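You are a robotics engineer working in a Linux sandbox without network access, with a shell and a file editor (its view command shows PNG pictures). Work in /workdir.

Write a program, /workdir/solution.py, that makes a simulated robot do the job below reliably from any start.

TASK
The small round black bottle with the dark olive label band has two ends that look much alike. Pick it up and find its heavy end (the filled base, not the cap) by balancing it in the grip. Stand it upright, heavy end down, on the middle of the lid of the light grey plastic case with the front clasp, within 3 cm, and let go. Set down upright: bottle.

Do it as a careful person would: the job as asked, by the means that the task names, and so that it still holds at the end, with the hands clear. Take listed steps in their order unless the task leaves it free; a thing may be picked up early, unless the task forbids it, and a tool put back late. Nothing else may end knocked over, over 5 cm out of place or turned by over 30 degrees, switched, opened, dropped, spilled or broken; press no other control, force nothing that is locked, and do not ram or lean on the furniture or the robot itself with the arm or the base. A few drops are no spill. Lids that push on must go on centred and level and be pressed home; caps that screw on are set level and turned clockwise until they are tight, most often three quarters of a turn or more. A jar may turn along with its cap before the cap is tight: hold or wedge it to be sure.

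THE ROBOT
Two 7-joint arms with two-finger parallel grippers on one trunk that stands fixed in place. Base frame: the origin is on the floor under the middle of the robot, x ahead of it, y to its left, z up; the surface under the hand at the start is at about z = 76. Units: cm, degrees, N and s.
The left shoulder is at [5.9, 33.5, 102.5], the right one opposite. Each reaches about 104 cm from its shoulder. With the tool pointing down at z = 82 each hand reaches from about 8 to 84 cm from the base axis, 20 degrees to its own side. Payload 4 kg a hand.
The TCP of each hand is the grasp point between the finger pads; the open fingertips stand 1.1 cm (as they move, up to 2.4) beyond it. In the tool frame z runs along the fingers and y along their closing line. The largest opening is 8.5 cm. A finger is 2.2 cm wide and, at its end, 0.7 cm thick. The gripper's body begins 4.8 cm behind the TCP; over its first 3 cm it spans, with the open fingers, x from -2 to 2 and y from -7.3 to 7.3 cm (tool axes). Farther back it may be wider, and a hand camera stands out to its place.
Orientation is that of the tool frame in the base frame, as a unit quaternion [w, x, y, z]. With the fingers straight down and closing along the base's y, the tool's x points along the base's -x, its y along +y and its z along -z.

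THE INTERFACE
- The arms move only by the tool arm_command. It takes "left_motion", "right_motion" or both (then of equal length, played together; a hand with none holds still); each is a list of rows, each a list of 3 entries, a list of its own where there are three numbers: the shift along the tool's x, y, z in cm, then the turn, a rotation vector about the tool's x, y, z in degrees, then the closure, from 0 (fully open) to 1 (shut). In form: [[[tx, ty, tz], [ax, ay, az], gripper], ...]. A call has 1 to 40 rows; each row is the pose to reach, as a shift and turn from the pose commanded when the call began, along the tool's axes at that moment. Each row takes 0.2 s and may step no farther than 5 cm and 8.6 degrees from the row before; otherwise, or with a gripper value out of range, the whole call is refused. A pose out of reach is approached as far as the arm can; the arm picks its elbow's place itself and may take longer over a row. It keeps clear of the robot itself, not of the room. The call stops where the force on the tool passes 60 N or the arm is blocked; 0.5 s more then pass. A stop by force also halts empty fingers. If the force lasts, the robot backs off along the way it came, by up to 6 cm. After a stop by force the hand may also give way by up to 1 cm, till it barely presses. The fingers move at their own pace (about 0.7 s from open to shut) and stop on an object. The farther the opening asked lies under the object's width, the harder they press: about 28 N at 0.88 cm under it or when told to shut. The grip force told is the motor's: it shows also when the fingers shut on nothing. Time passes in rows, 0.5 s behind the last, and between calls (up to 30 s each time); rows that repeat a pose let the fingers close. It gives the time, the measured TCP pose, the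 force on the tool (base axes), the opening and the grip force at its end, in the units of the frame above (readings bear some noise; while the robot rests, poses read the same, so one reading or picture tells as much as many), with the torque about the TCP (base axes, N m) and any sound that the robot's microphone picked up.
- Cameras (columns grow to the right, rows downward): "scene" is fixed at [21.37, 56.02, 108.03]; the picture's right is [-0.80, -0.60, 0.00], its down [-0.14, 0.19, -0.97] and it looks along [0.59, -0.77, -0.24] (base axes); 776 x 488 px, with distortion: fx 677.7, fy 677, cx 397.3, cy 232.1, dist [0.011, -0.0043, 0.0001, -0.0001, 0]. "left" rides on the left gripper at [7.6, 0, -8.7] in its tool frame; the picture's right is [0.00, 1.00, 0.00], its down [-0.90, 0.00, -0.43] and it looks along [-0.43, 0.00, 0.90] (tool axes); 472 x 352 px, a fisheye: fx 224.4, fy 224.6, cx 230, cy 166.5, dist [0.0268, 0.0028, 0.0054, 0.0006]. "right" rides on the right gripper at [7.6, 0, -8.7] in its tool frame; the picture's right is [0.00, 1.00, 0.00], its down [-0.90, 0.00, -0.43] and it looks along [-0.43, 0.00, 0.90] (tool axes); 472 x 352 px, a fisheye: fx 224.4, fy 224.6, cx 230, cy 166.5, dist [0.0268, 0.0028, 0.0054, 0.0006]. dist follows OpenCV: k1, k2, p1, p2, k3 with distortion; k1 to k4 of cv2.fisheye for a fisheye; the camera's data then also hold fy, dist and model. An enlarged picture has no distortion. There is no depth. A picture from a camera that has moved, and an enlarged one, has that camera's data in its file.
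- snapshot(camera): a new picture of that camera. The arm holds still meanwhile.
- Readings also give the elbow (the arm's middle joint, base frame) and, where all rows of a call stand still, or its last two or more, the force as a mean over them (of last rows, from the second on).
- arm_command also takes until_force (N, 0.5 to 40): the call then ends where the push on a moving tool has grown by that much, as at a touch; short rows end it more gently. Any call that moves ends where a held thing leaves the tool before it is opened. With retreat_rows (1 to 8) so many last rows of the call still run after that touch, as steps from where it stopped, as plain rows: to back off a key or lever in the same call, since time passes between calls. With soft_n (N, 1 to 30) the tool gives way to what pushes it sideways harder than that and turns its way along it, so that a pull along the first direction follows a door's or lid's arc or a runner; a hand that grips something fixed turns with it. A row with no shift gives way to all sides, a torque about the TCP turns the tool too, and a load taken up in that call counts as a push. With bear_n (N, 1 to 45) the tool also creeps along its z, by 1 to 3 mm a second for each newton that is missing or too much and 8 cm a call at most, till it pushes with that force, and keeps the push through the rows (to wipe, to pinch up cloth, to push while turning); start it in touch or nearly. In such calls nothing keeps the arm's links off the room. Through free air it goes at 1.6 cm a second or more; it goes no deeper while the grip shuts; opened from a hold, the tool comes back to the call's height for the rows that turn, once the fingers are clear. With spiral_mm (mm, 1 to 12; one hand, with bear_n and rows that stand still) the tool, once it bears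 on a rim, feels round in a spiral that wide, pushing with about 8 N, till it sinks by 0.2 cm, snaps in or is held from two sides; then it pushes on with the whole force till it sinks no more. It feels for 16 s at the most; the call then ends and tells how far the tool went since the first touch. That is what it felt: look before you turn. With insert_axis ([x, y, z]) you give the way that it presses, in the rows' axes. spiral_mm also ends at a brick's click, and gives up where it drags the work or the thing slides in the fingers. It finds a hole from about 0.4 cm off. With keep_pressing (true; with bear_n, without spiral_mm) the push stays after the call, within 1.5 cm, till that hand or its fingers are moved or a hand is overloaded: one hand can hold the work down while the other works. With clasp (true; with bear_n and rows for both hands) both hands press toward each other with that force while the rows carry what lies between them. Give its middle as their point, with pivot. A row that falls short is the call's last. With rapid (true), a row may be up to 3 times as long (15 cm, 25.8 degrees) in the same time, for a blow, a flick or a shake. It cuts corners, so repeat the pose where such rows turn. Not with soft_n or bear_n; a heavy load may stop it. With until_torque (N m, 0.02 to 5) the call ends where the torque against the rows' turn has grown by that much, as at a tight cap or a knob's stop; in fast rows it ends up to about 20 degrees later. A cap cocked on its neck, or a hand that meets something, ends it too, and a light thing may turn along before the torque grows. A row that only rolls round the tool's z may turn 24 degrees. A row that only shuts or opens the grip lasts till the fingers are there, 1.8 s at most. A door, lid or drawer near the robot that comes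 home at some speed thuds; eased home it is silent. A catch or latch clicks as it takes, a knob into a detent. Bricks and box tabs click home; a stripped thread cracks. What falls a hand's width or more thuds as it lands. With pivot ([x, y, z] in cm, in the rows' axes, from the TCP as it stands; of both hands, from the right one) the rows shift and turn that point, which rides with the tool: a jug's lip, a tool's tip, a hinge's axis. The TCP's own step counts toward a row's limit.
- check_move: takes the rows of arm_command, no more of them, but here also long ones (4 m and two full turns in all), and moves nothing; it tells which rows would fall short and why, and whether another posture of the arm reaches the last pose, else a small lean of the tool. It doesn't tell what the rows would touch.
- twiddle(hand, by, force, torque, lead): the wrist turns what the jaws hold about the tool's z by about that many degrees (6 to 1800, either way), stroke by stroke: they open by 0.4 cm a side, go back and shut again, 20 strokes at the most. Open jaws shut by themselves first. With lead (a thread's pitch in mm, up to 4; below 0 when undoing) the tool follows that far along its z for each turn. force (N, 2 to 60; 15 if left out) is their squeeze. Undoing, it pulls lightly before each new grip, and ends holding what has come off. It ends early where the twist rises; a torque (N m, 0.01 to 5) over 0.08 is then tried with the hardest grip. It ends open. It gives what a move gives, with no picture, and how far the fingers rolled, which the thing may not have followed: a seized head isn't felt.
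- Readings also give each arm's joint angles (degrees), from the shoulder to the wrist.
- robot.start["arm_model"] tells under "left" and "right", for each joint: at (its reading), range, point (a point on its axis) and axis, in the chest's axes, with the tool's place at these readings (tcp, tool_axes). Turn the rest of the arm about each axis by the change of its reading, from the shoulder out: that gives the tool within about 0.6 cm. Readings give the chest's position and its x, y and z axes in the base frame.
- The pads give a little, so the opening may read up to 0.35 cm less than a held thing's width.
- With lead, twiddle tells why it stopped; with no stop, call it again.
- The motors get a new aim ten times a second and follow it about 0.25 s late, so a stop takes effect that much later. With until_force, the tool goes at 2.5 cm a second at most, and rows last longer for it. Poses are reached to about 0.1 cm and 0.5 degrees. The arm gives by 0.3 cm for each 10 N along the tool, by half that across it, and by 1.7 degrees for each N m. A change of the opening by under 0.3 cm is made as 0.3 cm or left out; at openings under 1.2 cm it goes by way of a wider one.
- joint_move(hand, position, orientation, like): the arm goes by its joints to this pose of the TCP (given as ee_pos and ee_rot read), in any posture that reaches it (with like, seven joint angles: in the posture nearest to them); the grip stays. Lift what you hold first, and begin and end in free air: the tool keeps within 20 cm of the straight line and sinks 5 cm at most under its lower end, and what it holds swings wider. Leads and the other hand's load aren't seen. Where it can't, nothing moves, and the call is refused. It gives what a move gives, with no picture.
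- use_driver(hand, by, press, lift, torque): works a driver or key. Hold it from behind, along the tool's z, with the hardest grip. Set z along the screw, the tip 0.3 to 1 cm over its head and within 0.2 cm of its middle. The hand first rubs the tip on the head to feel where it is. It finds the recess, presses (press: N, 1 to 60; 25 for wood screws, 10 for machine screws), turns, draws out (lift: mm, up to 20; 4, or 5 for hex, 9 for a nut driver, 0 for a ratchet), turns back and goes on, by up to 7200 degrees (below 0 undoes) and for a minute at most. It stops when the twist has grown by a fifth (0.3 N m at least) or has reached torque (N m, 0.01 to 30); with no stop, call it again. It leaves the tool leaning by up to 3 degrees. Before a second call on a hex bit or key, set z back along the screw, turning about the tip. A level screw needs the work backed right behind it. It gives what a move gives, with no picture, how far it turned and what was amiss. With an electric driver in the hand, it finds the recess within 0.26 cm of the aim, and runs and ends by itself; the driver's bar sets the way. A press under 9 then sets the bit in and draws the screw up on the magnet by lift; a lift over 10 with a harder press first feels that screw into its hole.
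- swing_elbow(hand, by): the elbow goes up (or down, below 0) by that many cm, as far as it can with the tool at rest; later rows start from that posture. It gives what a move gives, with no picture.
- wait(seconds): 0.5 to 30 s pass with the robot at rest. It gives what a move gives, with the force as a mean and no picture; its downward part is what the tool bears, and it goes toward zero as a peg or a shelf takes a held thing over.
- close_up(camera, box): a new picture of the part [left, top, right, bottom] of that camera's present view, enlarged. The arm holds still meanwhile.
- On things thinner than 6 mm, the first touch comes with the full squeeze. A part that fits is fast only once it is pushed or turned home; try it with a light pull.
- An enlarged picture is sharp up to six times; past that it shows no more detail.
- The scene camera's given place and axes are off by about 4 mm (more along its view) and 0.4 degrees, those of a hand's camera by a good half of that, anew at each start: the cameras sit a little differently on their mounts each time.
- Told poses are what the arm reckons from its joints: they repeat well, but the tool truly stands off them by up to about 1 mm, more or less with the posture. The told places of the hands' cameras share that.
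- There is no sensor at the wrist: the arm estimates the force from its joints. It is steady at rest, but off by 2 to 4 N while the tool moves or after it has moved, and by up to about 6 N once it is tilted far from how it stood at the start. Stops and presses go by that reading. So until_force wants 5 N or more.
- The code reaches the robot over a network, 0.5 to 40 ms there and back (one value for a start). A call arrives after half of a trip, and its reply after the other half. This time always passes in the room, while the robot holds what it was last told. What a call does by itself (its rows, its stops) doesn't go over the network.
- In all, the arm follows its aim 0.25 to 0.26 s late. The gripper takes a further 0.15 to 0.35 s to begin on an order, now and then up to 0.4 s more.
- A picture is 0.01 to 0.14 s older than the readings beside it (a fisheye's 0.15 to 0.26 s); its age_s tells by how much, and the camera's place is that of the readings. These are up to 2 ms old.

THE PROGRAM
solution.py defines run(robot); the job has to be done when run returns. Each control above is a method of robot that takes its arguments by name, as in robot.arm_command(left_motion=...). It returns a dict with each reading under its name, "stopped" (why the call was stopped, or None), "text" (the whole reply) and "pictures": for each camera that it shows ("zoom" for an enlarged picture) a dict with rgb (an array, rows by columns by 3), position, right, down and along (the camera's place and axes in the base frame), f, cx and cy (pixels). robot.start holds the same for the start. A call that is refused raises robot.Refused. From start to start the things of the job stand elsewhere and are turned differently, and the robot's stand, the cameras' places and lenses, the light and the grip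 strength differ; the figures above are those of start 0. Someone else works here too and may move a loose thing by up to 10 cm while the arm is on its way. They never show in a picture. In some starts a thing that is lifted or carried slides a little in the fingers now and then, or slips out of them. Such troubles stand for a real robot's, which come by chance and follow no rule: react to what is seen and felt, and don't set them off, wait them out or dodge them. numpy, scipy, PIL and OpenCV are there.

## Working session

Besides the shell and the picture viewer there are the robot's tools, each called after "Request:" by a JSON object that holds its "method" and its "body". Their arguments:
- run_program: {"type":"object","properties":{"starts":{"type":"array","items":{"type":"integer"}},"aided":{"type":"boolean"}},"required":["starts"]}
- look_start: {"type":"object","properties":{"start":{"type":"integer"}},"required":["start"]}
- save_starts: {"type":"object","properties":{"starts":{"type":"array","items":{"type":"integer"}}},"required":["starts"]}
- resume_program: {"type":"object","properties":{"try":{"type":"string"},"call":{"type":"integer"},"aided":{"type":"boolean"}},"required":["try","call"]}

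Start 0 reads:
t: 0.0
left_ee_pos: [50.15, 21.01, 102.56]
left_ee_rot: [0.0, 0.0, 1.0, 0.0]
left_force: [0.0, 0.0, 0.0]
left_moment: [0.0, 0.0, 0.0]
left_width: 8.53
left_grip_force: 0.2
left_joint angles: [-9.5, 26.0, -38.2, 82.6, 16.2, 76.9, 150.5]
left_elbow: [23.79, 36.71, 140.49]
right_ee_pos: [56.96, -26.18, 95.2]
right_ee_rot: [0.0, 0.0, 1.0, 0.0]
right_force: [0.0, 0.0, 0.0]
right_moment: [0.0, 0.0, 0.0]
right_width: 8.53
right_grip_force: 0.0
right_joint angles: [-21.5, 43.4, -55.6, 79.0, 35.8, 76.0, 144.9]
right_elbow: [32.29, -44.21, 133.4]
chest position: [-0.0, -0.0, 102.48]
chest axes: [[1.0, -0.0002, 0.0], [0.0002, 1.0, 0.0], [0.0, 0.0, 1.0]]
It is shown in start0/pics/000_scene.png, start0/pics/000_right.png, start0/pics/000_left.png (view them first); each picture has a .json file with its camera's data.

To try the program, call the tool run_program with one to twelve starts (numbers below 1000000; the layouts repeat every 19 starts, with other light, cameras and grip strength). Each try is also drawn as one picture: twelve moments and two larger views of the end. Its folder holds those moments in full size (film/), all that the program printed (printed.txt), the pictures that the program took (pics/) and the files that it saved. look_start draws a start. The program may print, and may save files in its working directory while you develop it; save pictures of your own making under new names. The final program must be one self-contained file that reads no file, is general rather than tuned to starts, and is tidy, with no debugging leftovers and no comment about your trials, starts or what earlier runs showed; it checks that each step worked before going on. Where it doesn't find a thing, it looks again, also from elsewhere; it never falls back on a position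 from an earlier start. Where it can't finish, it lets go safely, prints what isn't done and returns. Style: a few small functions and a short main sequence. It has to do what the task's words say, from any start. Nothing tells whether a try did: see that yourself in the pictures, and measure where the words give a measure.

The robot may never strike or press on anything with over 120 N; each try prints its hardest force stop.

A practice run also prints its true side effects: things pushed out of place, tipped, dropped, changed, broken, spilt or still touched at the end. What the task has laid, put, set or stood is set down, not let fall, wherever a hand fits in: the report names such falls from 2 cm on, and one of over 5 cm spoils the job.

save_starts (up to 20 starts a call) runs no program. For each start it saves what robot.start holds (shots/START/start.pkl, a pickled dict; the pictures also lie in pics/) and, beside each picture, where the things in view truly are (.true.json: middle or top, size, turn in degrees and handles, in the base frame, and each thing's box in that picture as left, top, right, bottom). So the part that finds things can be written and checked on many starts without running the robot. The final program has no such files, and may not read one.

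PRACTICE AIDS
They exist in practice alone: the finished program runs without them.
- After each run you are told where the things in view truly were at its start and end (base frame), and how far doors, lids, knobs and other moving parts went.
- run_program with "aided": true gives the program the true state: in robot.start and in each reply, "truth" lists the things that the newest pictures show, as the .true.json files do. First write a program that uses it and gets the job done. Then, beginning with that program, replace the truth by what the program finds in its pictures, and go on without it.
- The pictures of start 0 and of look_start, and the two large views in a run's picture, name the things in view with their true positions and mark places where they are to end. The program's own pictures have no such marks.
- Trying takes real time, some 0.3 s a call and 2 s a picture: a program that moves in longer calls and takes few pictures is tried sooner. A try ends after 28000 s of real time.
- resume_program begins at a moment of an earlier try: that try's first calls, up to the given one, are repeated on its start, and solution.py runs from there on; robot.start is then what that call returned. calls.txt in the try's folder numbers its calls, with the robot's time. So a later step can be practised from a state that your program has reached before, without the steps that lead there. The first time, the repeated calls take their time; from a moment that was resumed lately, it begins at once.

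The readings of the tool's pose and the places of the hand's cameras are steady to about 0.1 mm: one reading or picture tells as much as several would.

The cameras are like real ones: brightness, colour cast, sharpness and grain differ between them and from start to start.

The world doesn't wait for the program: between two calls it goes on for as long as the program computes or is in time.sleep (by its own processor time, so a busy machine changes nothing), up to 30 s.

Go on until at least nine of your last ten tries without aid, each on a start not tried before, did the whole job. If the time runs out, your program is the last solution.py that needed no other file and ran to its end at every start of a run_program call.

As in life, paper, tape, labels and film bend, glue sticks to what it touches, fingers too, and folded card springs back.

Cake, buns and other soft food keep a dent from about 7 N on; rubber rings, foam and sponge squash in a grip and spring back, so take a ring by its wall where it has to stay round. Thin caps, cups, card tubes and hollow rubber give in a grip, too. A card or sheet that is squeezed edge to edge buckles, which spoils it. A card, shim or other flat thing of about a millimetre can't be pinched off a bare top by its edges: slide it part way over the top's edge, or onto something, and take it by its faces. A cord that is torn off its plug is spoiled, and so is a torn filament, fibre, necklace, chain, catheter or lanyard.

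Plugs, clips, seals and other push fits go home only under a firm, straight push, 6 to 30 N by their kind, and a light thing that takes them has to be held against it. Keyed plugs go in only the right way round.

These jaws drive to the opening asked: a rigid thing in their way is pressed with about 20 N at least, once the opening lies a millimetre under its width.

```bash
cd /workdir; ls -laR . | head -50; cat start0/pics/*.json; nproc; python3 -c "import cv2, scipy, numpy; print(cv2.__version__, scipy.__version__, numpy.__version__)"; pip list 2>/dev/null
```

```text
.:
total 16
drwxr-xr-x  4 agent agent 4096 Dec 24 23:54 .
drwxr-xr-x 22 root  root  4096 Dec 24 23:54 ..
drwxr-xr-x  2 agent agent 4096 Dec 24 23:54 pics
drwxr-xr-x  3 agent agent 4096 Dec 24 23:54 start0

./pics:
total 8
drwxr-xr-x 2 agent agent 4096 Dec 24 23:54 .
drwxr-xr-x 4 agent agent 4096 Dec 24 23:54 ..

./start0:
total 12
drwxr-xr-x 3 agent agent 4096 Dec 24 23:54 .
drwxr-xr-x 4 agent agent 4096 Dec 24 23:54 ..
drwxr-xr-x 2 agent agent 4096 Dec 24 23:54 pics

./start0/pics:
total 928
drwxr-xr-x 2 agent agent   4096 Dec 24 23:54 .
drwxr-xr-x 3 agent agent   4096 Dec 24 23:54 ..
-rw-r--r-- 1 agent agent    268 Jan  1  1970 000_left.json
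-rw-r--r-- 1 agent agent 208876 Jan  1  1970 000_left.png
-rw-r--r-- 1 agent agent    270 Jan  1  1970 000_right.json
-rw-r--r-- 1 agent agent 201716 Jan  1  1970 000_right.png
-rw-r--r-- 1 agent agent    273 Jan  1  1970 000_scene.json
-rw-r--r-- 1 agent agent 512995 Jan  1  1970 000_scene.png
{"position": [42.57, 21.03, 111.35], "right": [0.0009, 1.0, 0.0009], "down": [0.9022, -0.0012, 0.4313], "along": [0.4313, 0.0003, -0.9022], "f": 224.4, "cx": 230.0, "cy": 166.5, "fy": 224.6, "dist": [0.0268, 0.0028, 0.0054, 0.0006], "model": "fisheye", "age_s": 0.226}{"position": [49.43, -26.16, 103.95], "right": [0.0014, 1.0, 0.0004], "down": [0.9026, -0.0015, 0.4305], "along": [0.4305, -0.0003, -0.9026], "f": 224.4, "cx": 230.0, "cy": 166.5, "fy": 224.6, "dist": [0.0268, 0.0028, 0.0054, 0.0006], "model": "fisheye", "age_s": 0.189}{"position": [21.37, 56.02, 108.03], "right": [-0.7962, -0.605, 0.0], "down": [-0.1445, 0.1902, -0.971], "along": [0.5875, -0.7732, -0.2389], "f": 677.7, "cx": 397.3, "cy": 232.1, "fy": 677.0, "dist": [0.011, -0.0043, 0.0001, -0.0001, 0], "model": "radial", "age_s": 0.087}2
4.12.0 1.16.1 2.3.5
```

View /workdir/start0/pics/000_scene.png

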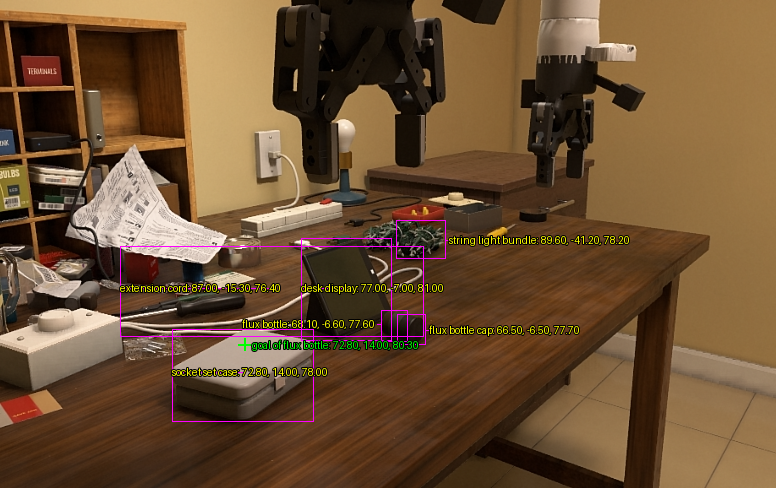

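View /workdir/start0/pics/000_right.png

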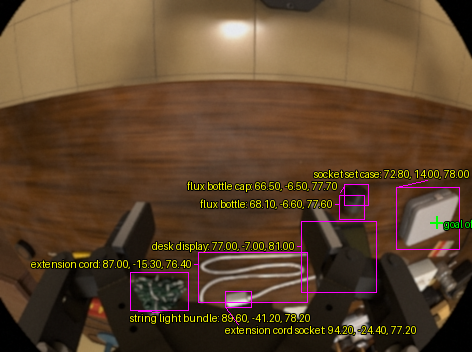

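View /workdir/start0/pics/000_left.png

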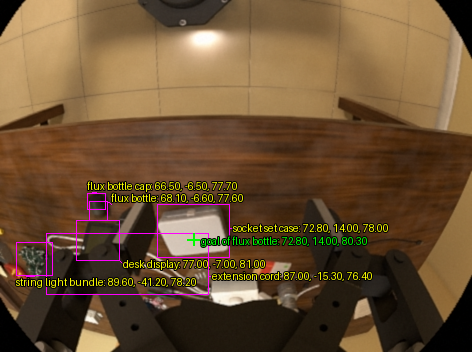

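Request:
{"method": "save_starts", "body": {"starts": [0,1,2,3,4,5,6,7,8,9,10,11,12,13,14,15,16,17,18]}}

```text
shots/0: start.pkl, pics/000_scene.true.json, pics/000_right.true.json, pics/000_left.true.json
shots/1: start.pkl, pics/000_scene.true.json, pics/000_right.true.json, pics/000_left.true.json
shots/2: start.pkl, pics/000_scene.true.json, pics/000_right.true.json, pics/000_left.true.json
shots/3: start.pkl, pics/000_scene.true.json, pics/000_right.true.json, pics/000_left.true.json
shots/4: start.pkl, pics/000_scene.true.json, pics/000_right.true.json, pics/000_left.true.json
shots/5: start.pkl, pics/000_scene.true.json, pics/000_right.true.json, pics/000_left.true.json
shots/6: start.pkl, pics/000_scene.true.json, pics/000_right.true.json, pics/000_left.true.json
shots/7: start.pkl, pics/000_scene.true.json, pics/000_right.true.json, pics/000_left.true.json
shots/8: start.pkl, pics/000_scene.true.json, pics/000_right.true.json, pics/000_left.true.json
shots/9: start.pkl, pics/000_scene.true.json, pics/000_right.true.json, pics/000_left.true.json
shots/10: start.pkl, pics/000_scene.true.json, pics/000_right.true.json, pics/000_left.true.json
shots/11: start.pkl, pics/000_scene.true.json, pics/000_right.true.json, pics/000_left.true.json
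shots/12: start.pkl, pics/000_scene.true.json, pics/000_right.true.json, pics/000_left.true.json
shots/13: start.pkl, pics/000_scene.true.json, pics/000_right.true.json, pics/000_left.true.json
shots/14: start.pkl, pics/000_scene.true.json, pics/000_right.true.json, pics/000_left.true.json
shots/15: start.pkl, pics/000_scene.true.json, pics/000_right.true.json, pics/000_left.true.json
shots/16: start.pkl, pics/000_scene.true.json, pics/000_right.true.json, pics/000_left.true.json
shots/17: start.pkl, pics/000_scene.true.json, pics/000_right.true.json, pics/000_left.true.json
shots/18: start.pkl, pics/000_scene.true.json, pics/000_right.true.json, pics/000_left.true.json
```

```bash
cd /workdir; ls shots/0/pics; cat shots/0/pics/000_scene.true.json; echo; python3 -c "
import pickle
d=pickle.load(open('shots/0/start.pkl','rb'))
for k,v in d.items():
    if k=='pictures':
        for c,p in v.items(): print(c,{a:(b if a!='rgb' else b.shape) for a,b in p.items()})
    else: print(k,v)
"
```

```text
000_left.json
000_left.png
000_left.true.json
000_right.json
000_right.png
000_right.true.json
000_scene.json
000_scene.png
000_scene.true.json
{"time_s": 0.0, "things": [{"name": "flux bottle", "centre": [68.1, -6.6, 77.6], "size": [3.3, 3.3, 4.0], "yaw": -93.0, "tilt": 89, "foot_top_z": [75.7, 79.6], "box": [381, 310, 407, 341]}, {"name": "socket set case", "centre": [72.8, 14.0, 78.0], "size": [12.4, 9.4, 4.0], "yaw": -79.0, "tilt": 0, "foot_top_z": [76.0, 80.0], "box": [172, 329, 313, 421]}, {"name": "flux bottle cap", "centre": [66.5, -6.5, 77.7], "size": [3.4, 3.4, 1.6], "yaw": -93.0, "tilt": 89, "foot_top_z": [75.6, 79.7], "box": [397, 314, 425, 344]}, {"name": "desk display", "centre": [77.0, -7.0, 81.0], "size": [11.2, 6.3, 10.1], "yaw": -91.0, "tilt": 0, "foot_top_z":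 [76.0, 86.1], "box": [301, 238, 391, 340]}, {"name": "extension cord", "centre": [87.0, -15.3, 76.4], "corners": [[106.9, -30.0, 76.8], [94.6, 17.5, 78.0], [82.4, 1.6, 76.3], [83.1, -31.3, 76.3]], "top_z": 78.0, "box": [120, 246, 423, 336]}, {"name": "string light bundle", "centre": [89.6, -41.2, 78.2], "size": [12.4, 6.1, 4.4], "yaw": -78.0, "tilt": 0, "foot_top_z": [76.0, 80.4], "box": [396, 220, 445, 258]}, {"name": "extension cord socket", "centre": [94.2, -24.4, 77.2], "size": [3.0, 2.4, 4.6], "yaw": 20.0, "tilt": 90, "foot_top_z": [76.0, 78.4]}]}
stopped None
text t: 0.0
left_ee_pos: [50.15, 21.01, 102.56]
left_ee_rot: [0.0, 0.0, 1.0, 0.0]
left_force: [0.0, 0.0, 0.0]
left_moment: [0.0, 0.0, 0.0]
left_width: 8.53
left_grip_force: 0.2
left_joint angles: [-9.5, 26.0, -38.2, 82.6, 16.2, 76.9, 150.5]
left_elbow: [23.79, 36.71, 140.49]
right_ee_pos: [56.96, -26.18, 95.2]
right_ee_rot: [0.0, 0.0, 1.0, 0.0]
right_force: [0.0, 0.0, 0.0]
right_moment: [0.0, 0.0, 0.0]
right_width: 8.53
right_grip_force: 0.0
right_joint angles: [-21.5, 43.4, -55.6, 79.0, 35.8, 76.0, 144.9]
right_elbow: [32.29, -44.21, 133.4]
chest position: [-0.0, -0.0, 102.48]
chest axes: [[1.0, -0.0002, 0.0], [0.0002, 1.0, 0.0], [0.0, 0.0, 1.0]]
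t 0.0
left_ee_pos [50.15, 21.01, 102.56]
left_ee_rot [0.0, 0.0, 1.0, 0.0]
left_force [0.0, 0.0, 0.0]
left_moment [0.0, 0.0, 0.0]
left_width 8.53
left_grip_force 0.2
left_joint angles [-9.5, 26.0, -38.2, 82.6, 16.2, 76.9, 150.5]
left_elbow [23.79, 36.71, 140.49]
right_ee_pos [56.96, -26.18, 95.2]
right_ee_rot [0.0, 0.0, 1.0, 0.0]
right_force [0.0, 0.0, 0.0]
right_moment [0.0, 0.0, 0.0]
right_width 8.53
right_grip_force 0.0
right_joint angles [-21.5, 43.4, -55.6, 79.0, 35.8, 76.0, 144.9]
right_elbow [32.29, -44.21, 133.4]
chest position [-0.0, -0.0, 102.48]
chest axes [[1.0, -0.0002, 0.0], [0.0002, 1.0, 0.0], [0.0, 0.0, 1.0]]
scene {'position': array([ 21.37,  56.02, 108.03]), 'right': array([-0.7962, -0.605 ,  0.    ]), 'down': array([-0.1445,  0.1902, -0.971 ]), 'along': array([ 0.5875, -0.7732, -0.2389]), 'f': 677.7, 'cx': 397.3, 'cy': 232.1, 'fy': 677.0, 'dist': array([ 0.011 , -0.0043,  0.0001, -0.0001,  0.    ]), 'model': 'radial', 'age_s': 0.087, 'rgb': (488, 776, 3)}
right {'position': array([ 49.43, -26.16, 103.95]), 'right': array([1.4e-03, 1.0e+00, 4.0e-04]), 'down': array([ 0.9026, -0.0015,  0.4305]), 'along': array([ 4.305e-01, -3.000e-04, -9.026e-01]), 'f': 224.4, 'cx': 230.0, 'cy': 166.5, 'fy': 224.6, 'dist': array([0.0268, 0.0028, 0.0054, 0.0006]), 'model': 'fisheye', 'age_s': 0.189, 'rgb': (352, 472, 3)}
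left {'position': array([ 42.57,  21.03, 111.35]), 'right': array([9.e-04, 1.e+00, 9.e-04]), 'down': array([ 0.9022, -0.0012,  0.4313]), 'along': array([ 4.313e-01,  3.000e-04, -9.022e-01]), 'f': 224.4, 'cx': 230.0, 'cy': 166.5, 'fy': 224.6, 'dist': array([0.0268, 0.0028, 0.0054, 0.0006]), 'model': 'fisheye', 'age_s': 0.226, 'rgb': (352, 472, 3)}
arm_model {'left': {'at': [-9.52, 26.04, -38.21, 82.58, 16.22, 76.92, 150.48], 'range': [[-175.0, 175.0], [-126.0, 126.0], [-175.0, 175.0], [2.0, 145.0], [-175.0, 175.0], [-117.0, 117.0], [-175.0, 175.0]], 'point': [[6.0, 33.0, -12.84], [5.91, 33.53, 0.0], [14.91, 35.69, 18.9], [23.76, 36.66, 37.98], [41.16, 26.11, 33.44], [50.13, 21.01, 31.05], [50.13, 21.0, 14.3]], 'axis': [[0.0, 0.0, -1.0], [-0.1653, 0.9862, 0.0], [0.433, 0.0726, 0.8985], [0.4182, 0.8668, -0.2715], [0.8478, -0.4798, -0.226], [0.4926, 0.8702, 0.0005], [0.0005, 0.0003, -1.0]], 'slides': [False, False, False, False, False, False, False], 'tcp': [50.14, 21.0, 0.1], 'tool_axes': [[-1.0, -0.0001, -0.0005], [-0.0001, 1.0, 0.0003], [0.0005, 0.0003, -1.0]]}, 'right': {'at': [-21.47, 43.43, -55.56, 78.97, 35.76, 75.96, 144.89], 'range': [[-175.0, 175.0], [-126.0, 126.0], [-175.0, 175.0], [2.0, 145.0], [-175.0, 175.0], [-117.0, 117.0], [-175.0, 175.0]], 'point': [[6.0, -33.0, -12.84], [5.8, -33.5, 0.0], [19.03, -39.39, 15.28], [32.26, -44.21, 30.92], [48.59, -32.11, 26.22], [56.99, -26.19, 23.65], [56.97, -26.17, 6.91]], 'axis': [[0.0, 0.0, 1.0], [0.3661, 0.9306, 0.0], [-0.6397, 0.2516, -0.7263], [-0.3504, 0.7455, 0.5669], [-0.7939, -0.5576, 0.2426], [-0.5748, 0.8183, 0.0001], [0.0001, 0.0, 1.0]], 'slides': [False, False, False, False, False, False, False], 'tcp': [56.97, -26.17, -7.3], 'tool_axes': [[-1.0, 0.0004, 0.0001], [0.0004, 1.0, 0.0], [-0.0001, 0.0, -1.0]]}}
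```

```bash
cd /workdir; python3 -c "
import pickle,json
for s in range(19):
    d=pickle.load(open(f'shots/{s}/start.pkl','rb'))
    th={}
    for c in ['scene','left','right']:
        for t in json.load(open(f'shots/{s}/pics/000_{c}.true.json'))['things']:
            th.setdefault(t['name'],t); th[t['name']].setdefault('cams',[]).append(c[0])
    print(s,d['left_ee_pos'],d['left_ee_rot'],d['right_ee_pos'],d['right_ee_rot'],d['chest position'],d['pictures']['scene']['position'],d['pictures']['scene']['along'])
    for n,t in th.items():
        print('    ',n,t['centre'],t.get('size'),t.get('yaw'),t.get('tilt'),t.get('foot_top_z'),''.join(t['cams']))
"
python3 -c "
from PIL import Image
for k,rng in enumerate([range(0,6),range(6,12),range(12,19)]):
    W=Image.new('RGB',(776*2,488*((len(rng)+1)//2)))
    for i,s in enumerate(rng):
        W.paste(Image.open(f'/workdir/shots/{s}/pics/000_scene.png'),(776*(i%2),488*(i//2)))
    W.save(f'/tmp/m{k}.png')
"
```

```text
0 [50.15, 21.01, 102.56] [0.0, 0.0, 1.0, 0.0] [56.96, -26.18, 95.2] [0.0, 0.0, 1.0, 0.0] [-0.0, -0.0, 102.48] [ 21.37  56.02 108.03] [ 0.5875 -0.7732 -0.2389]
     flux bottle [68.1, -6.6, 77.6] [3.3, 3.3, 4.0] -93.0 89 [75.7, 79.6] slr
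     socket set case [72.8, 14.0, 78.0] [12.4, 9.4, 4.0] -79.0 0 [76.0, 80.0] slr
     flux bottle cap [66.5, -6.5, 77.7] [3.4, 3.4, 1.6] -93.0 89 [75.6, 79.7] slr
     desk display [77.0, -7.0, 81.0] [11.2, 6.3, 10.1] -91.0 0 [76.0, 86.1] slr
     extension cord [87.0, -15.3, 76.4] None None None None slr
     string light bundle [89.6, -41.2, 78.2] [12.4, 6.1, 4.4] -78.0 0 [76.0, 80.4] slr
     extension cord socket [94.2, -24.4, 77.2] [3.0, 2.4, 4.6] 20.0 90 [76.0, 78.4] slr
1 [51.55, 17.24, 104.4] [0.0, -0.001, 1.0, 0.0] [55.06, -28.47, 95.86] [0.0, 0.0, 1.0, 0.0] [-0.01, -0.0, 102.48] [  6.32 -54.14 105.04] [ 0.7004  0.6913 -0.1775]
     flux bottle [63.1, -11.6, 77.6] [3.3, 3.3, 4.0] -93.0 89 [75.7, 79.6] slr
     socket set case [66.3, 8.6, 78.0] [12.4, 9.4, 4.0] -106.0 0 [76.0, 80.0] slr
     flux bottle cap [61.5, -11.5, 77.7] [3.4, 3.4, 1.6] -93.0 89 [75.6, 79.7] slr
     desk display [72.0, -12.0, 81.0] [11.2, 6.3, 10.1] -91.0 0 [76.0, 86.1] slr
     extension cord [82.0, -20.3, 76.4] None None None None ssllrr
     string light bundle [84.6, -46.2, 78.2] [12.4, 6.1, 4.4] -78.0 0 [76.0, 80.4] slr
     extension cord socket [89.2, -29.3, 77.2] [3.0, 2.4, 4.6] 20.0 90 [76.0, 78.4] slr
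     loyalty card [82.4, 26.4, 76.0] [8.6, 5.4, 0.1] -101.0 0 [76.0, 76.1] slr
     screw bag [84.5, 8.9, 76.5] None None None None slr
     white dimmer knob [89.2, 17.6, 81.4] None None None None slr
2 [51.22, 18.26, 98.63] [0.001, 0.0, 1.0, -0.001] [48.36, -24.76, 105.98] [0.001, 0.0, 1.0, 0.0] [-0.01, 0.01, 102.5] [ 82.12  60.41 122.09] [-0.3162 -0.8497 -0.4219]
     flux bottle [68.1, -16.6, 77.6] [3.3, 3.3, 4.0] -93.0 89 [75.7, 79.6] slr
     socket set case [70.2, 6.2, 78.0] [12.4, 9.4, 4.0] -69.0 0 [76.0, 80.0] slr
     flux bottle cap [66.5, -16.5, 77.7] [3.4, 3.4, 1.6] -93.0 89 [75.6, 79.7] slr
     desk display [77.0, -17.0, 81.0] [11.2, 6.3, 10.1] -91.0 0 [76.0, 86.1] slr
     loyalty card [87.4, 21.4, 76.0] [8.6, 5.4, 0.1] -101.0 0 [76.0, 76.1] slr
3 [50.12, 20.99, 105.77] [0.0, 0.0, 1.0, 0.0] [51.87, -16.18, 99.4] [0.0, 0.0, 1.0, 0.0] [-0.01, -0.01, 102.49] [ 96.64 -50.63 112.08] [-0.5784  0.7555 -0.3077]
     flux bottle [63.1, -6.6, 77.6] [3.3, 3.3, 4.0] -93.0 89 [75.7, 79.6] slr
     socket set case [67.4, 14.6, 78.0] [12.4, 9.4, 4.0] -63.0 0 [76.0, 80.0] slr
     flux bottle cap [61.5, -6.5, 77.7] [3.4, 3.4, 1.6] -93.0 89 [75.6, 79.7] slr
     desk display [72.0, -7.0, 81.0] [11.2, 6.3, 10.1] -91.0 0 [76.0, 86.1] slr
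     extension cord [82.0, -15.3, 76.4] None None None None ssllrr
     extension cord socket [89.2, -24.4, 77.2] [3.0, 2.4, 4.6] 20.0 90 [76.0, 78.4] slr
4 [52.05, 15.63, 97.19] [0.0, 0.0, 1.0, 0.0] [49.66, -22.15, 104.84] [0.001, 0.0, 1.0, 0.0] [-0.0, 0.0, 102.5] [ 88.69 -67.82 104.25] [-0.4208  0.8851 -0.1988]
     flux bottle [68.1, -16.6, 77.6] [3.3, 3.3, 4.0] -93.0 89 [75.7, 79.6] slr
     socket set case [71.4, 3.9, 78.0] [12.4, 9.4, 4.0] -176.0 0 [76.0, 80.0] slr
     flux bottle cap [66.5, -16.5, 77.7] [3.4, 3.4, 1.6] -93.0 89 [75.6, 79.7] slr
     desk display [77.0, -17.0, 81.0] [11.2, 6.3, 10.1] -91.0 0 [76.0, 86.1] slr
     loyalty card [87.4, 21.4, 76.0] [8.6, 5.4, 0.1] -101.0 0 [76.0, 76.1] slr
     mounting screw [89.3, 4.7, 76.3] [2.2, 0.6, 0.6] 6.0 3 [75.9, 76.6] ssllrr
     screw bag [89.5, 3.9, 76.5] None None None None slr
5 [50.23, 20.77, 96.81] [0.0, 0.0, 1.0, 0.0] [51.65, -16.95, 101.84] [0.0, 0.001, 1.0, 0.0] [-0.0, -0.0, 102.49] [ 89.22 -61.98 104.85] [-0.3962  0.8955 -0.2025]
     flux bottle [73.1, -6.6, 77.6] [3.3, 3.3, 4.0] -93.0 89 [75.7, 79.6] slr
     socket set case [73.2, 13.7, 78.0] [12.4, 9.4, 4.0] -151.0 0 [76.0, 80.0] slr
     flux bottle cap [71.5, -6.5, 77.7] [3.4, 3.4, 1.6] -93.0 89 [75.6, 79.7] slr
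     desk display [82.0, -7.0, 81.0] [11.2, 6.3, 10.1] -91.0 0 [76.0, 86.1] slr
6 [51.26, 17.98, 95.11] [0.0, 0.0, 1.0, 0.0] [47.91, -25.69, 102.11] [0.001, 0.001, 1.0, 0.0] [-0.0, -0.01, 102.48] [ 76.04  63.33 109.77] [-0.2422 -0.9307 -0.2742]
     flux bottle [68.1, -16.6, 77.6] [3.3, 3.3, 4.0] -93.0 89 [75.7, 79.6] slr
     socket set case [68.1, 4.6, 78.0] [12.4, 9.4, 4.0] 128.0 0 [76.0, 80.0] slr
     flux bottle cap [66.5, -16.5, 77.7] [3.4, 3.4, 1.6] -93.0 89 [75.6, 79.7] slr
     desk display [77.0, -17.0, 81.0] [11.2, 6.3, 10.1] -91.0 0 [76.0, 86.1] slr
     loyalty card [87.4, 21.4, 76.0] [8.6, 5.4, 0.1] -101.0 0 [76.0, 76.1] slr
     mounting screw [89.3, 4.7, 76.3] [2.2, 0.6, 0.6] 6.0 3 [75.9, 76.6] slr
     screw bag [89.5, 3.9, 76.5] None None None None slr
7 [51.93, 15.77, 99.63] [0.0, 0.0, 1.0, -0.002] [47.79, -25.92, 103.56] [0.001, 0.001, 1.0, 0.0] [-0.0, -0.0, 102.49] [105.16 -52.58 109.97] [-0.7188  0.6422 -0.2661]
     flux bottle [63.1, -11.6, 77.6] [3.3, 3.3, 4.0] -93.0 89 [75.7, 79.6] slr
     socket set case [66.0, 11.0, 78.0] [12.4, 9.4, 4.0] 103.0 0 [76.0, 80.0] slr
     flux bottle cap [61.5, -11.5, 77.7] [3.4, 3.4, 1.6] -93.0 89 [75.6, 79.7] slr
     desk display [72.0, -12.0, 81.0] [11.2, 6.3, 10.1] -91.0 0 [76.0, 86.1] slr
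     loyalty card [82.4, 26.4, 76.0] [8.6, 5.4, 0.1] -101.0 0 [76.0, 76.1] slr
     mounting screw [84.3, 9.7, 76.3] [2.2, 0.6, 0.6] 6.0 3 [75.9, 76.6] ssslllrrr
     screw bag [84.5, 8.9, 76.5] None None None None slr
     white dimmer knob [89.2, 17.6, 81.4] None None None None slr
     white dimmer [89.2, 17.6, 79.3] [11.4, 6.9, 2.6] -82.0 0 [78.0, 80.6] slr
     near clamp screw [89.0, 10.8, 78.7] None None None None slr
     white metal box [89.3, 16.8, 78.0] [12.8, 6.8, 4.1] -82.0 0 [76.0, 80.1] slr
     clamp strap [90.2, 10.9, 78.5] None None None None slr
     extension cord [82.0, -20.3, 76.4] None None None None slr
8 [49.09, 23.31, 102.57] [0.0, 0.0, 1.0, 0.0] [47.95, -25.51, 99.34] [0.0, 0.0, 1.0, 0.0] [0.01, 0.0, 102.47] [ 99.41  61.4  112.81] [-0.5558 -0.7712 -0.3102]
     flux bottle [68.1, -11.6, 77.6] [3.3, 3.3, 4.0] -93.0 89 [75.7, 79.6] slr
     socket set case [72.4, 11.1, 78.0] [12.4, 9.4, 4.0] 61.0 0 [76.0, 80.0] slr
     flux bottle cap [66.5, -11.5, 77.7] [3.4, 3.4, 1.6] -93.0 89 [75.6, 79.7] slr
     desk display [77.0, -12.0, 81.0] [11.2, 6.3, 10.1] -91.0 0 [76.0, 86.1] slr
9 [50.82, 19.21, 98.72] [0.0, 0.0, 1.0, 0.0] [53.26, -24.38, 99.73] [0.0, -0.001, 1.0, 0.0] [0.01, 0.01, 102.47] [116.41 -37.49 118.56] [-0.8014  0.432  -0.4138]
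     flux bottle [68.1, -16.6, 77.6] [3.3, 3.3, 4.0] -93.0 89 [75.7, 79.6] slr
     socket set case [71.5, 6.3, 78.0] [12.4, 9.4, 4.0] -95.0 0 [76.0, 80.0] slr
     flux bottle cap [66.5, -16.5, 77.7] [3.4, 3.4, 1.6] -93.0 89 [75.6, 79.7] slr
     desk display [77.0, -17.0, 81.0] [11.2, 6.3, 10.1] -91.0 0 [76.0, 86.1] slr
     extension cord [87.0, -25.3, 76.4] None None None None slr
     loyalty card [87.4, 21.4, 76.0] [8.6, 5.4, 0.1] -101.0 0 [76.0, 76.1] slr
10 [48.47, 24.69, 102.59] [-0.001, -0.001, 1.0, 0.0] [55.51, -29.23, 97.84] [0.001, -0.001, 1.0, 0.002] [-0.02, 0.0, 102.49] [116.11  41.84 119.43] [-0.7669 -0.5029 -0.3987]
     flux bottle [68.1, -11.6, 77.6] [3.3, 3.3, 4.0] -93.0 89 [75.7, 79.6] slr
     socket set case [69.0, 8.4, 78.0] [12.4, 9.4, 4.0] 141.0 0 [76.0, 80.0] slr
     flux bottle cap [66.5, -11.5, 77.7] [3.4, 3.4, 1.6] -93.0 89 [75.6, 79.7] slr
     desk display [77.0, -12.0, 81.0] [11.2, 6.3, 10.1] -91.0 0 [76.0, 86.1] slr
     extension cord [87.0, -20.3, 76.4] None None None None slr
     string light bundle [89.6, -46.2, 78.2] [12.4, 6.1, 4.4] -78.0 0 [76.0, 80.4] slr
     extension cord socket [94.2, -29.3, 77.2] [3.0, 2.4, 4.6] 20.0 90 [76.0, 78.4] slr
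11 [51.65, 16.83, 102.98] [0.001, 0.0, 1.0, 0.0] [50.86, -19.12, 104.15] [0.0, 0.0, 1.0, 0.0] [-0.01, 0.0, 102.49] [100.63  56.01 121.53] [-0.5106 -0.75   -0.4206]
     flux bottle [73.1, -11.6, 77.6] [3.3, 3.3, 4.0] -93.0 89 [75.7, 79.6] slr
     socket set case [76.9, 8.2, 78.0] [12.4, 9.4, 4.0] 159.0 0 [76.0, 80.0] slr
     flux bottle cap [71.5, -11.5, 77.7] [3.4, 3.4, 1.6] -93.0 89 [75.6, 79.7] slr
     desk display [82.0, -12.0, 81.0] [11.2, 6.3, 10.1] -91.0 0 [76.0, 86.1] slr
12 [53.88, 32.12, 97.46] [0.0, 0.0, 1.0, 0.0] [44.2, -12.72, 104.98] [0.001, 0.001, 1.0, 0.001] [-0.01, -0.01, 102.47] [  4.92  58.69 105.21] [ 0.6963 -0.6975 -0.1693]
     flux bottle [68.1, -6.6, 77.6] [3.3, 3.3, 4.0] -93.0 89 [75.7, 79.6] slr
     socket set case [72.2, 14.3, 78.0] [12.4, 9.4, 4.0] -101.0 0 [76.0, 80.0] slr
     flux bottle cap [66.5, -6.5, 77.7] [3.4, 3.4, 1.6] -93.0 89 [75.6, 79.7] slr
     loyalty card [87.4, 31.4, 76.0] [8.6, 5.4, 0.1] -101.0 0 [76.0, 76.1] slr
     black patch cable [83.3, 54.1, 76.3] None None None None slr
     desk display [77.0, -7.0, 81.0] [11.2, 6.3, 10.1] -91.0 0 [76.0, 86.1] slr
     plastic vial [91.3, 40.8, 76.4] [4.9, 0.7, 0.7] -86.0 0 [76.0, 76.7] slr
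     white dimmer knob [94.2, 22.6, 81.4] None None None None slr
     mounting screw [89.3, 14.7, 76.3] [2.2, 0.6, 0.6] 6.0 3 [75.9, 76.6] slr
13 [50.19, 20.85, 103.95] [0.0, -0.001, 1.0, 0.0] [54.56, -23.31, 95.48] [0.0, 0.0, 1.0, 0.0] [0.01, 0.0, 102.47] [101.99  60.49 116.81] [-0.5393 -0.7538 -0.3756]
     flux bottle [73.1, -6.6, 77.6] [3.3, 3.3, 4.0] -93.0 89 [75.7, 79.6] slr
     socket set case [76.8, 13.5, 78.0] [12.4, 9.4, 4.0] -14.0 0 [76.0, 80.0] slr
     flux bottle cap [71.5, -6.5, 77.7] [3.4, 3.4, 1.6] -93.0 89 [75.6, 79.7] slr
     desk display [82.0, -7.0, 81.0] [11.2, 6.3, 10.1] -91.0 0 [76.0, 86.1] slr
     extension cord [92.0, -15.3, 76.4] None None None None slr
14 [51.43, 17.36, 100.9] [-0.002, -0.001, 1.0, -0.001] [51.55, -17.33, 101.53] [0.001, 0.001, 1.0, 0.001] [-0.0, -0.02, 102.48] [125.83  19.66 119.15] [-0.8549 -0.2773 -0.4385]
     flux bottle [73.1, -11.6, 77.6] [3.3, 3.3, 4.0] -93.0 89 [75.7, 79.6] slr
     socket set case [74.5, 10.5, 78.0] [12.4, 9.4, 4.0] 9.0 0 [76.0, 80.0] slr
     flux bottle cap [71.5, -11.5, 77.7] [3.4, 3.4, 1.6] -93.0 89 [75.6, 79.7] slr
     desk display [82.0, -12.0, 81.0] [11.2, 6.3, 10.1] -91.0 0 [76.0, 86.1] slr
15 [50.9, 18.87, 101.43] [0.0, 0.001, 1.0, 0.0] [49.91, -21.52, 102.03] [0.0, -0.001, 1.0, 0.0] [-0.01, -0.01, 102.49] [ 81.35  69.2  108.73] [-0.2671 -0.9246 -0.2716]
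     flux bottle [73.1, -6.6, 77.6] [3.3, 3.3, 4.0] -93.0 89 [75.7, 79.6] slr
     socket set case [74.5, 13.4, 78.0] [12.4, 9.4, 4.0] 120.0 0 [76.0, 80.0] slr
     flux bottle cap [71.5, -6.5, 77.7] [3.4, 3.4, 1.6] -93.0 89 [75.6, 79.7] slr
     desk display [82.0, -7.0, 81.0] [11.2, 6.3, 10.1] -91.0 0 [76.0, 86.1] slr
16 [43.78, 13.99, 104.92] [0.0, 0.0, 1.0, 0.0] [46.04, -28.78, 104.14] [0.0, 0.0, 1.0, 0.001] [0.01, -0.0, 102.48] [113.54  38.02 113.11] [-0.7781 -0.5454 -0.3117]
     flux bottle [63.1, -16.6, 77.6] [3.3, 3.3, 4.0] -93.0 89 [75.7, 79.6] slr
     socket set case [68.6, 4.4, 78.0] [12.4, 9.4, 4.0] -81.0 0 [76.0, 80.0] slr
     flux bottle cap [61.5, -16.5, 77.7] [3.4, 3.4, 1.6] -93.0 89 [75.6, 79.7] slr
     desk display [72.0, -17.0, 81.0] [11.2, 6.3, 10.1] -91.0 0 [76.0, 86.1] slr
17 [49.09, 23.32, 104.68] [0.0, 0.0, 1.0, 0.0] [52.62, -13.87, 96.03] [0.001, -0.001, 1.0, 0.0] [-0.0, -0.01, 102.48] [ 93.04 -55.97 116.82] [-0.4435  0.8134 -0.3765]
     flux bottle [73.1, -6.6, 77.6] [3.3, 3.3, 4.0] -93.0 89 [75.7, 79.6] slr
     socket set case [73.7, 15.5, 78.0] [12.4, 9.4, 4.0] -85.0 0 [76.0, 80.0] slr
     flux bottle cap [71.5, -6.5, 77.7] [3.4, 3.4, 1.6] -93.0 89 [75.6, 79.7] slr
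     desk display [82.0, -7.0, 81.0] [11.2, 6.3, 10.1] -91.0 0 [76.0, 86.1] slr
     extension cord [92.0, -15.3, 76.4] None None None None slr
18 [51.55, 17.12, 99.3] [0.0, 0.0, 1.0, 0.0] [47.72, -26.09, 103.97] [0.0, 0.001, 1.0, 0.0] [-0.01, -0.0, 102.46] [120.92  43.04 111.2 ] [-0.7649 -0.572  -0.2962]
     flux bottle [73.1, -11.6, 77.6] [3.3, 3.3, 4.0] -93.0 89 [75.7, 79.6] slr
     socket set case [75.6, 11.3, 78.0] [12.4, 9.4, 4.0] 19.0 0 [76.0, 80.0] slr
     flux bottle cap [71.5, -11.5, 77.7] [3.4, 3.4, 1.6] -93.0 89 [75.6, 79.7] slr
```

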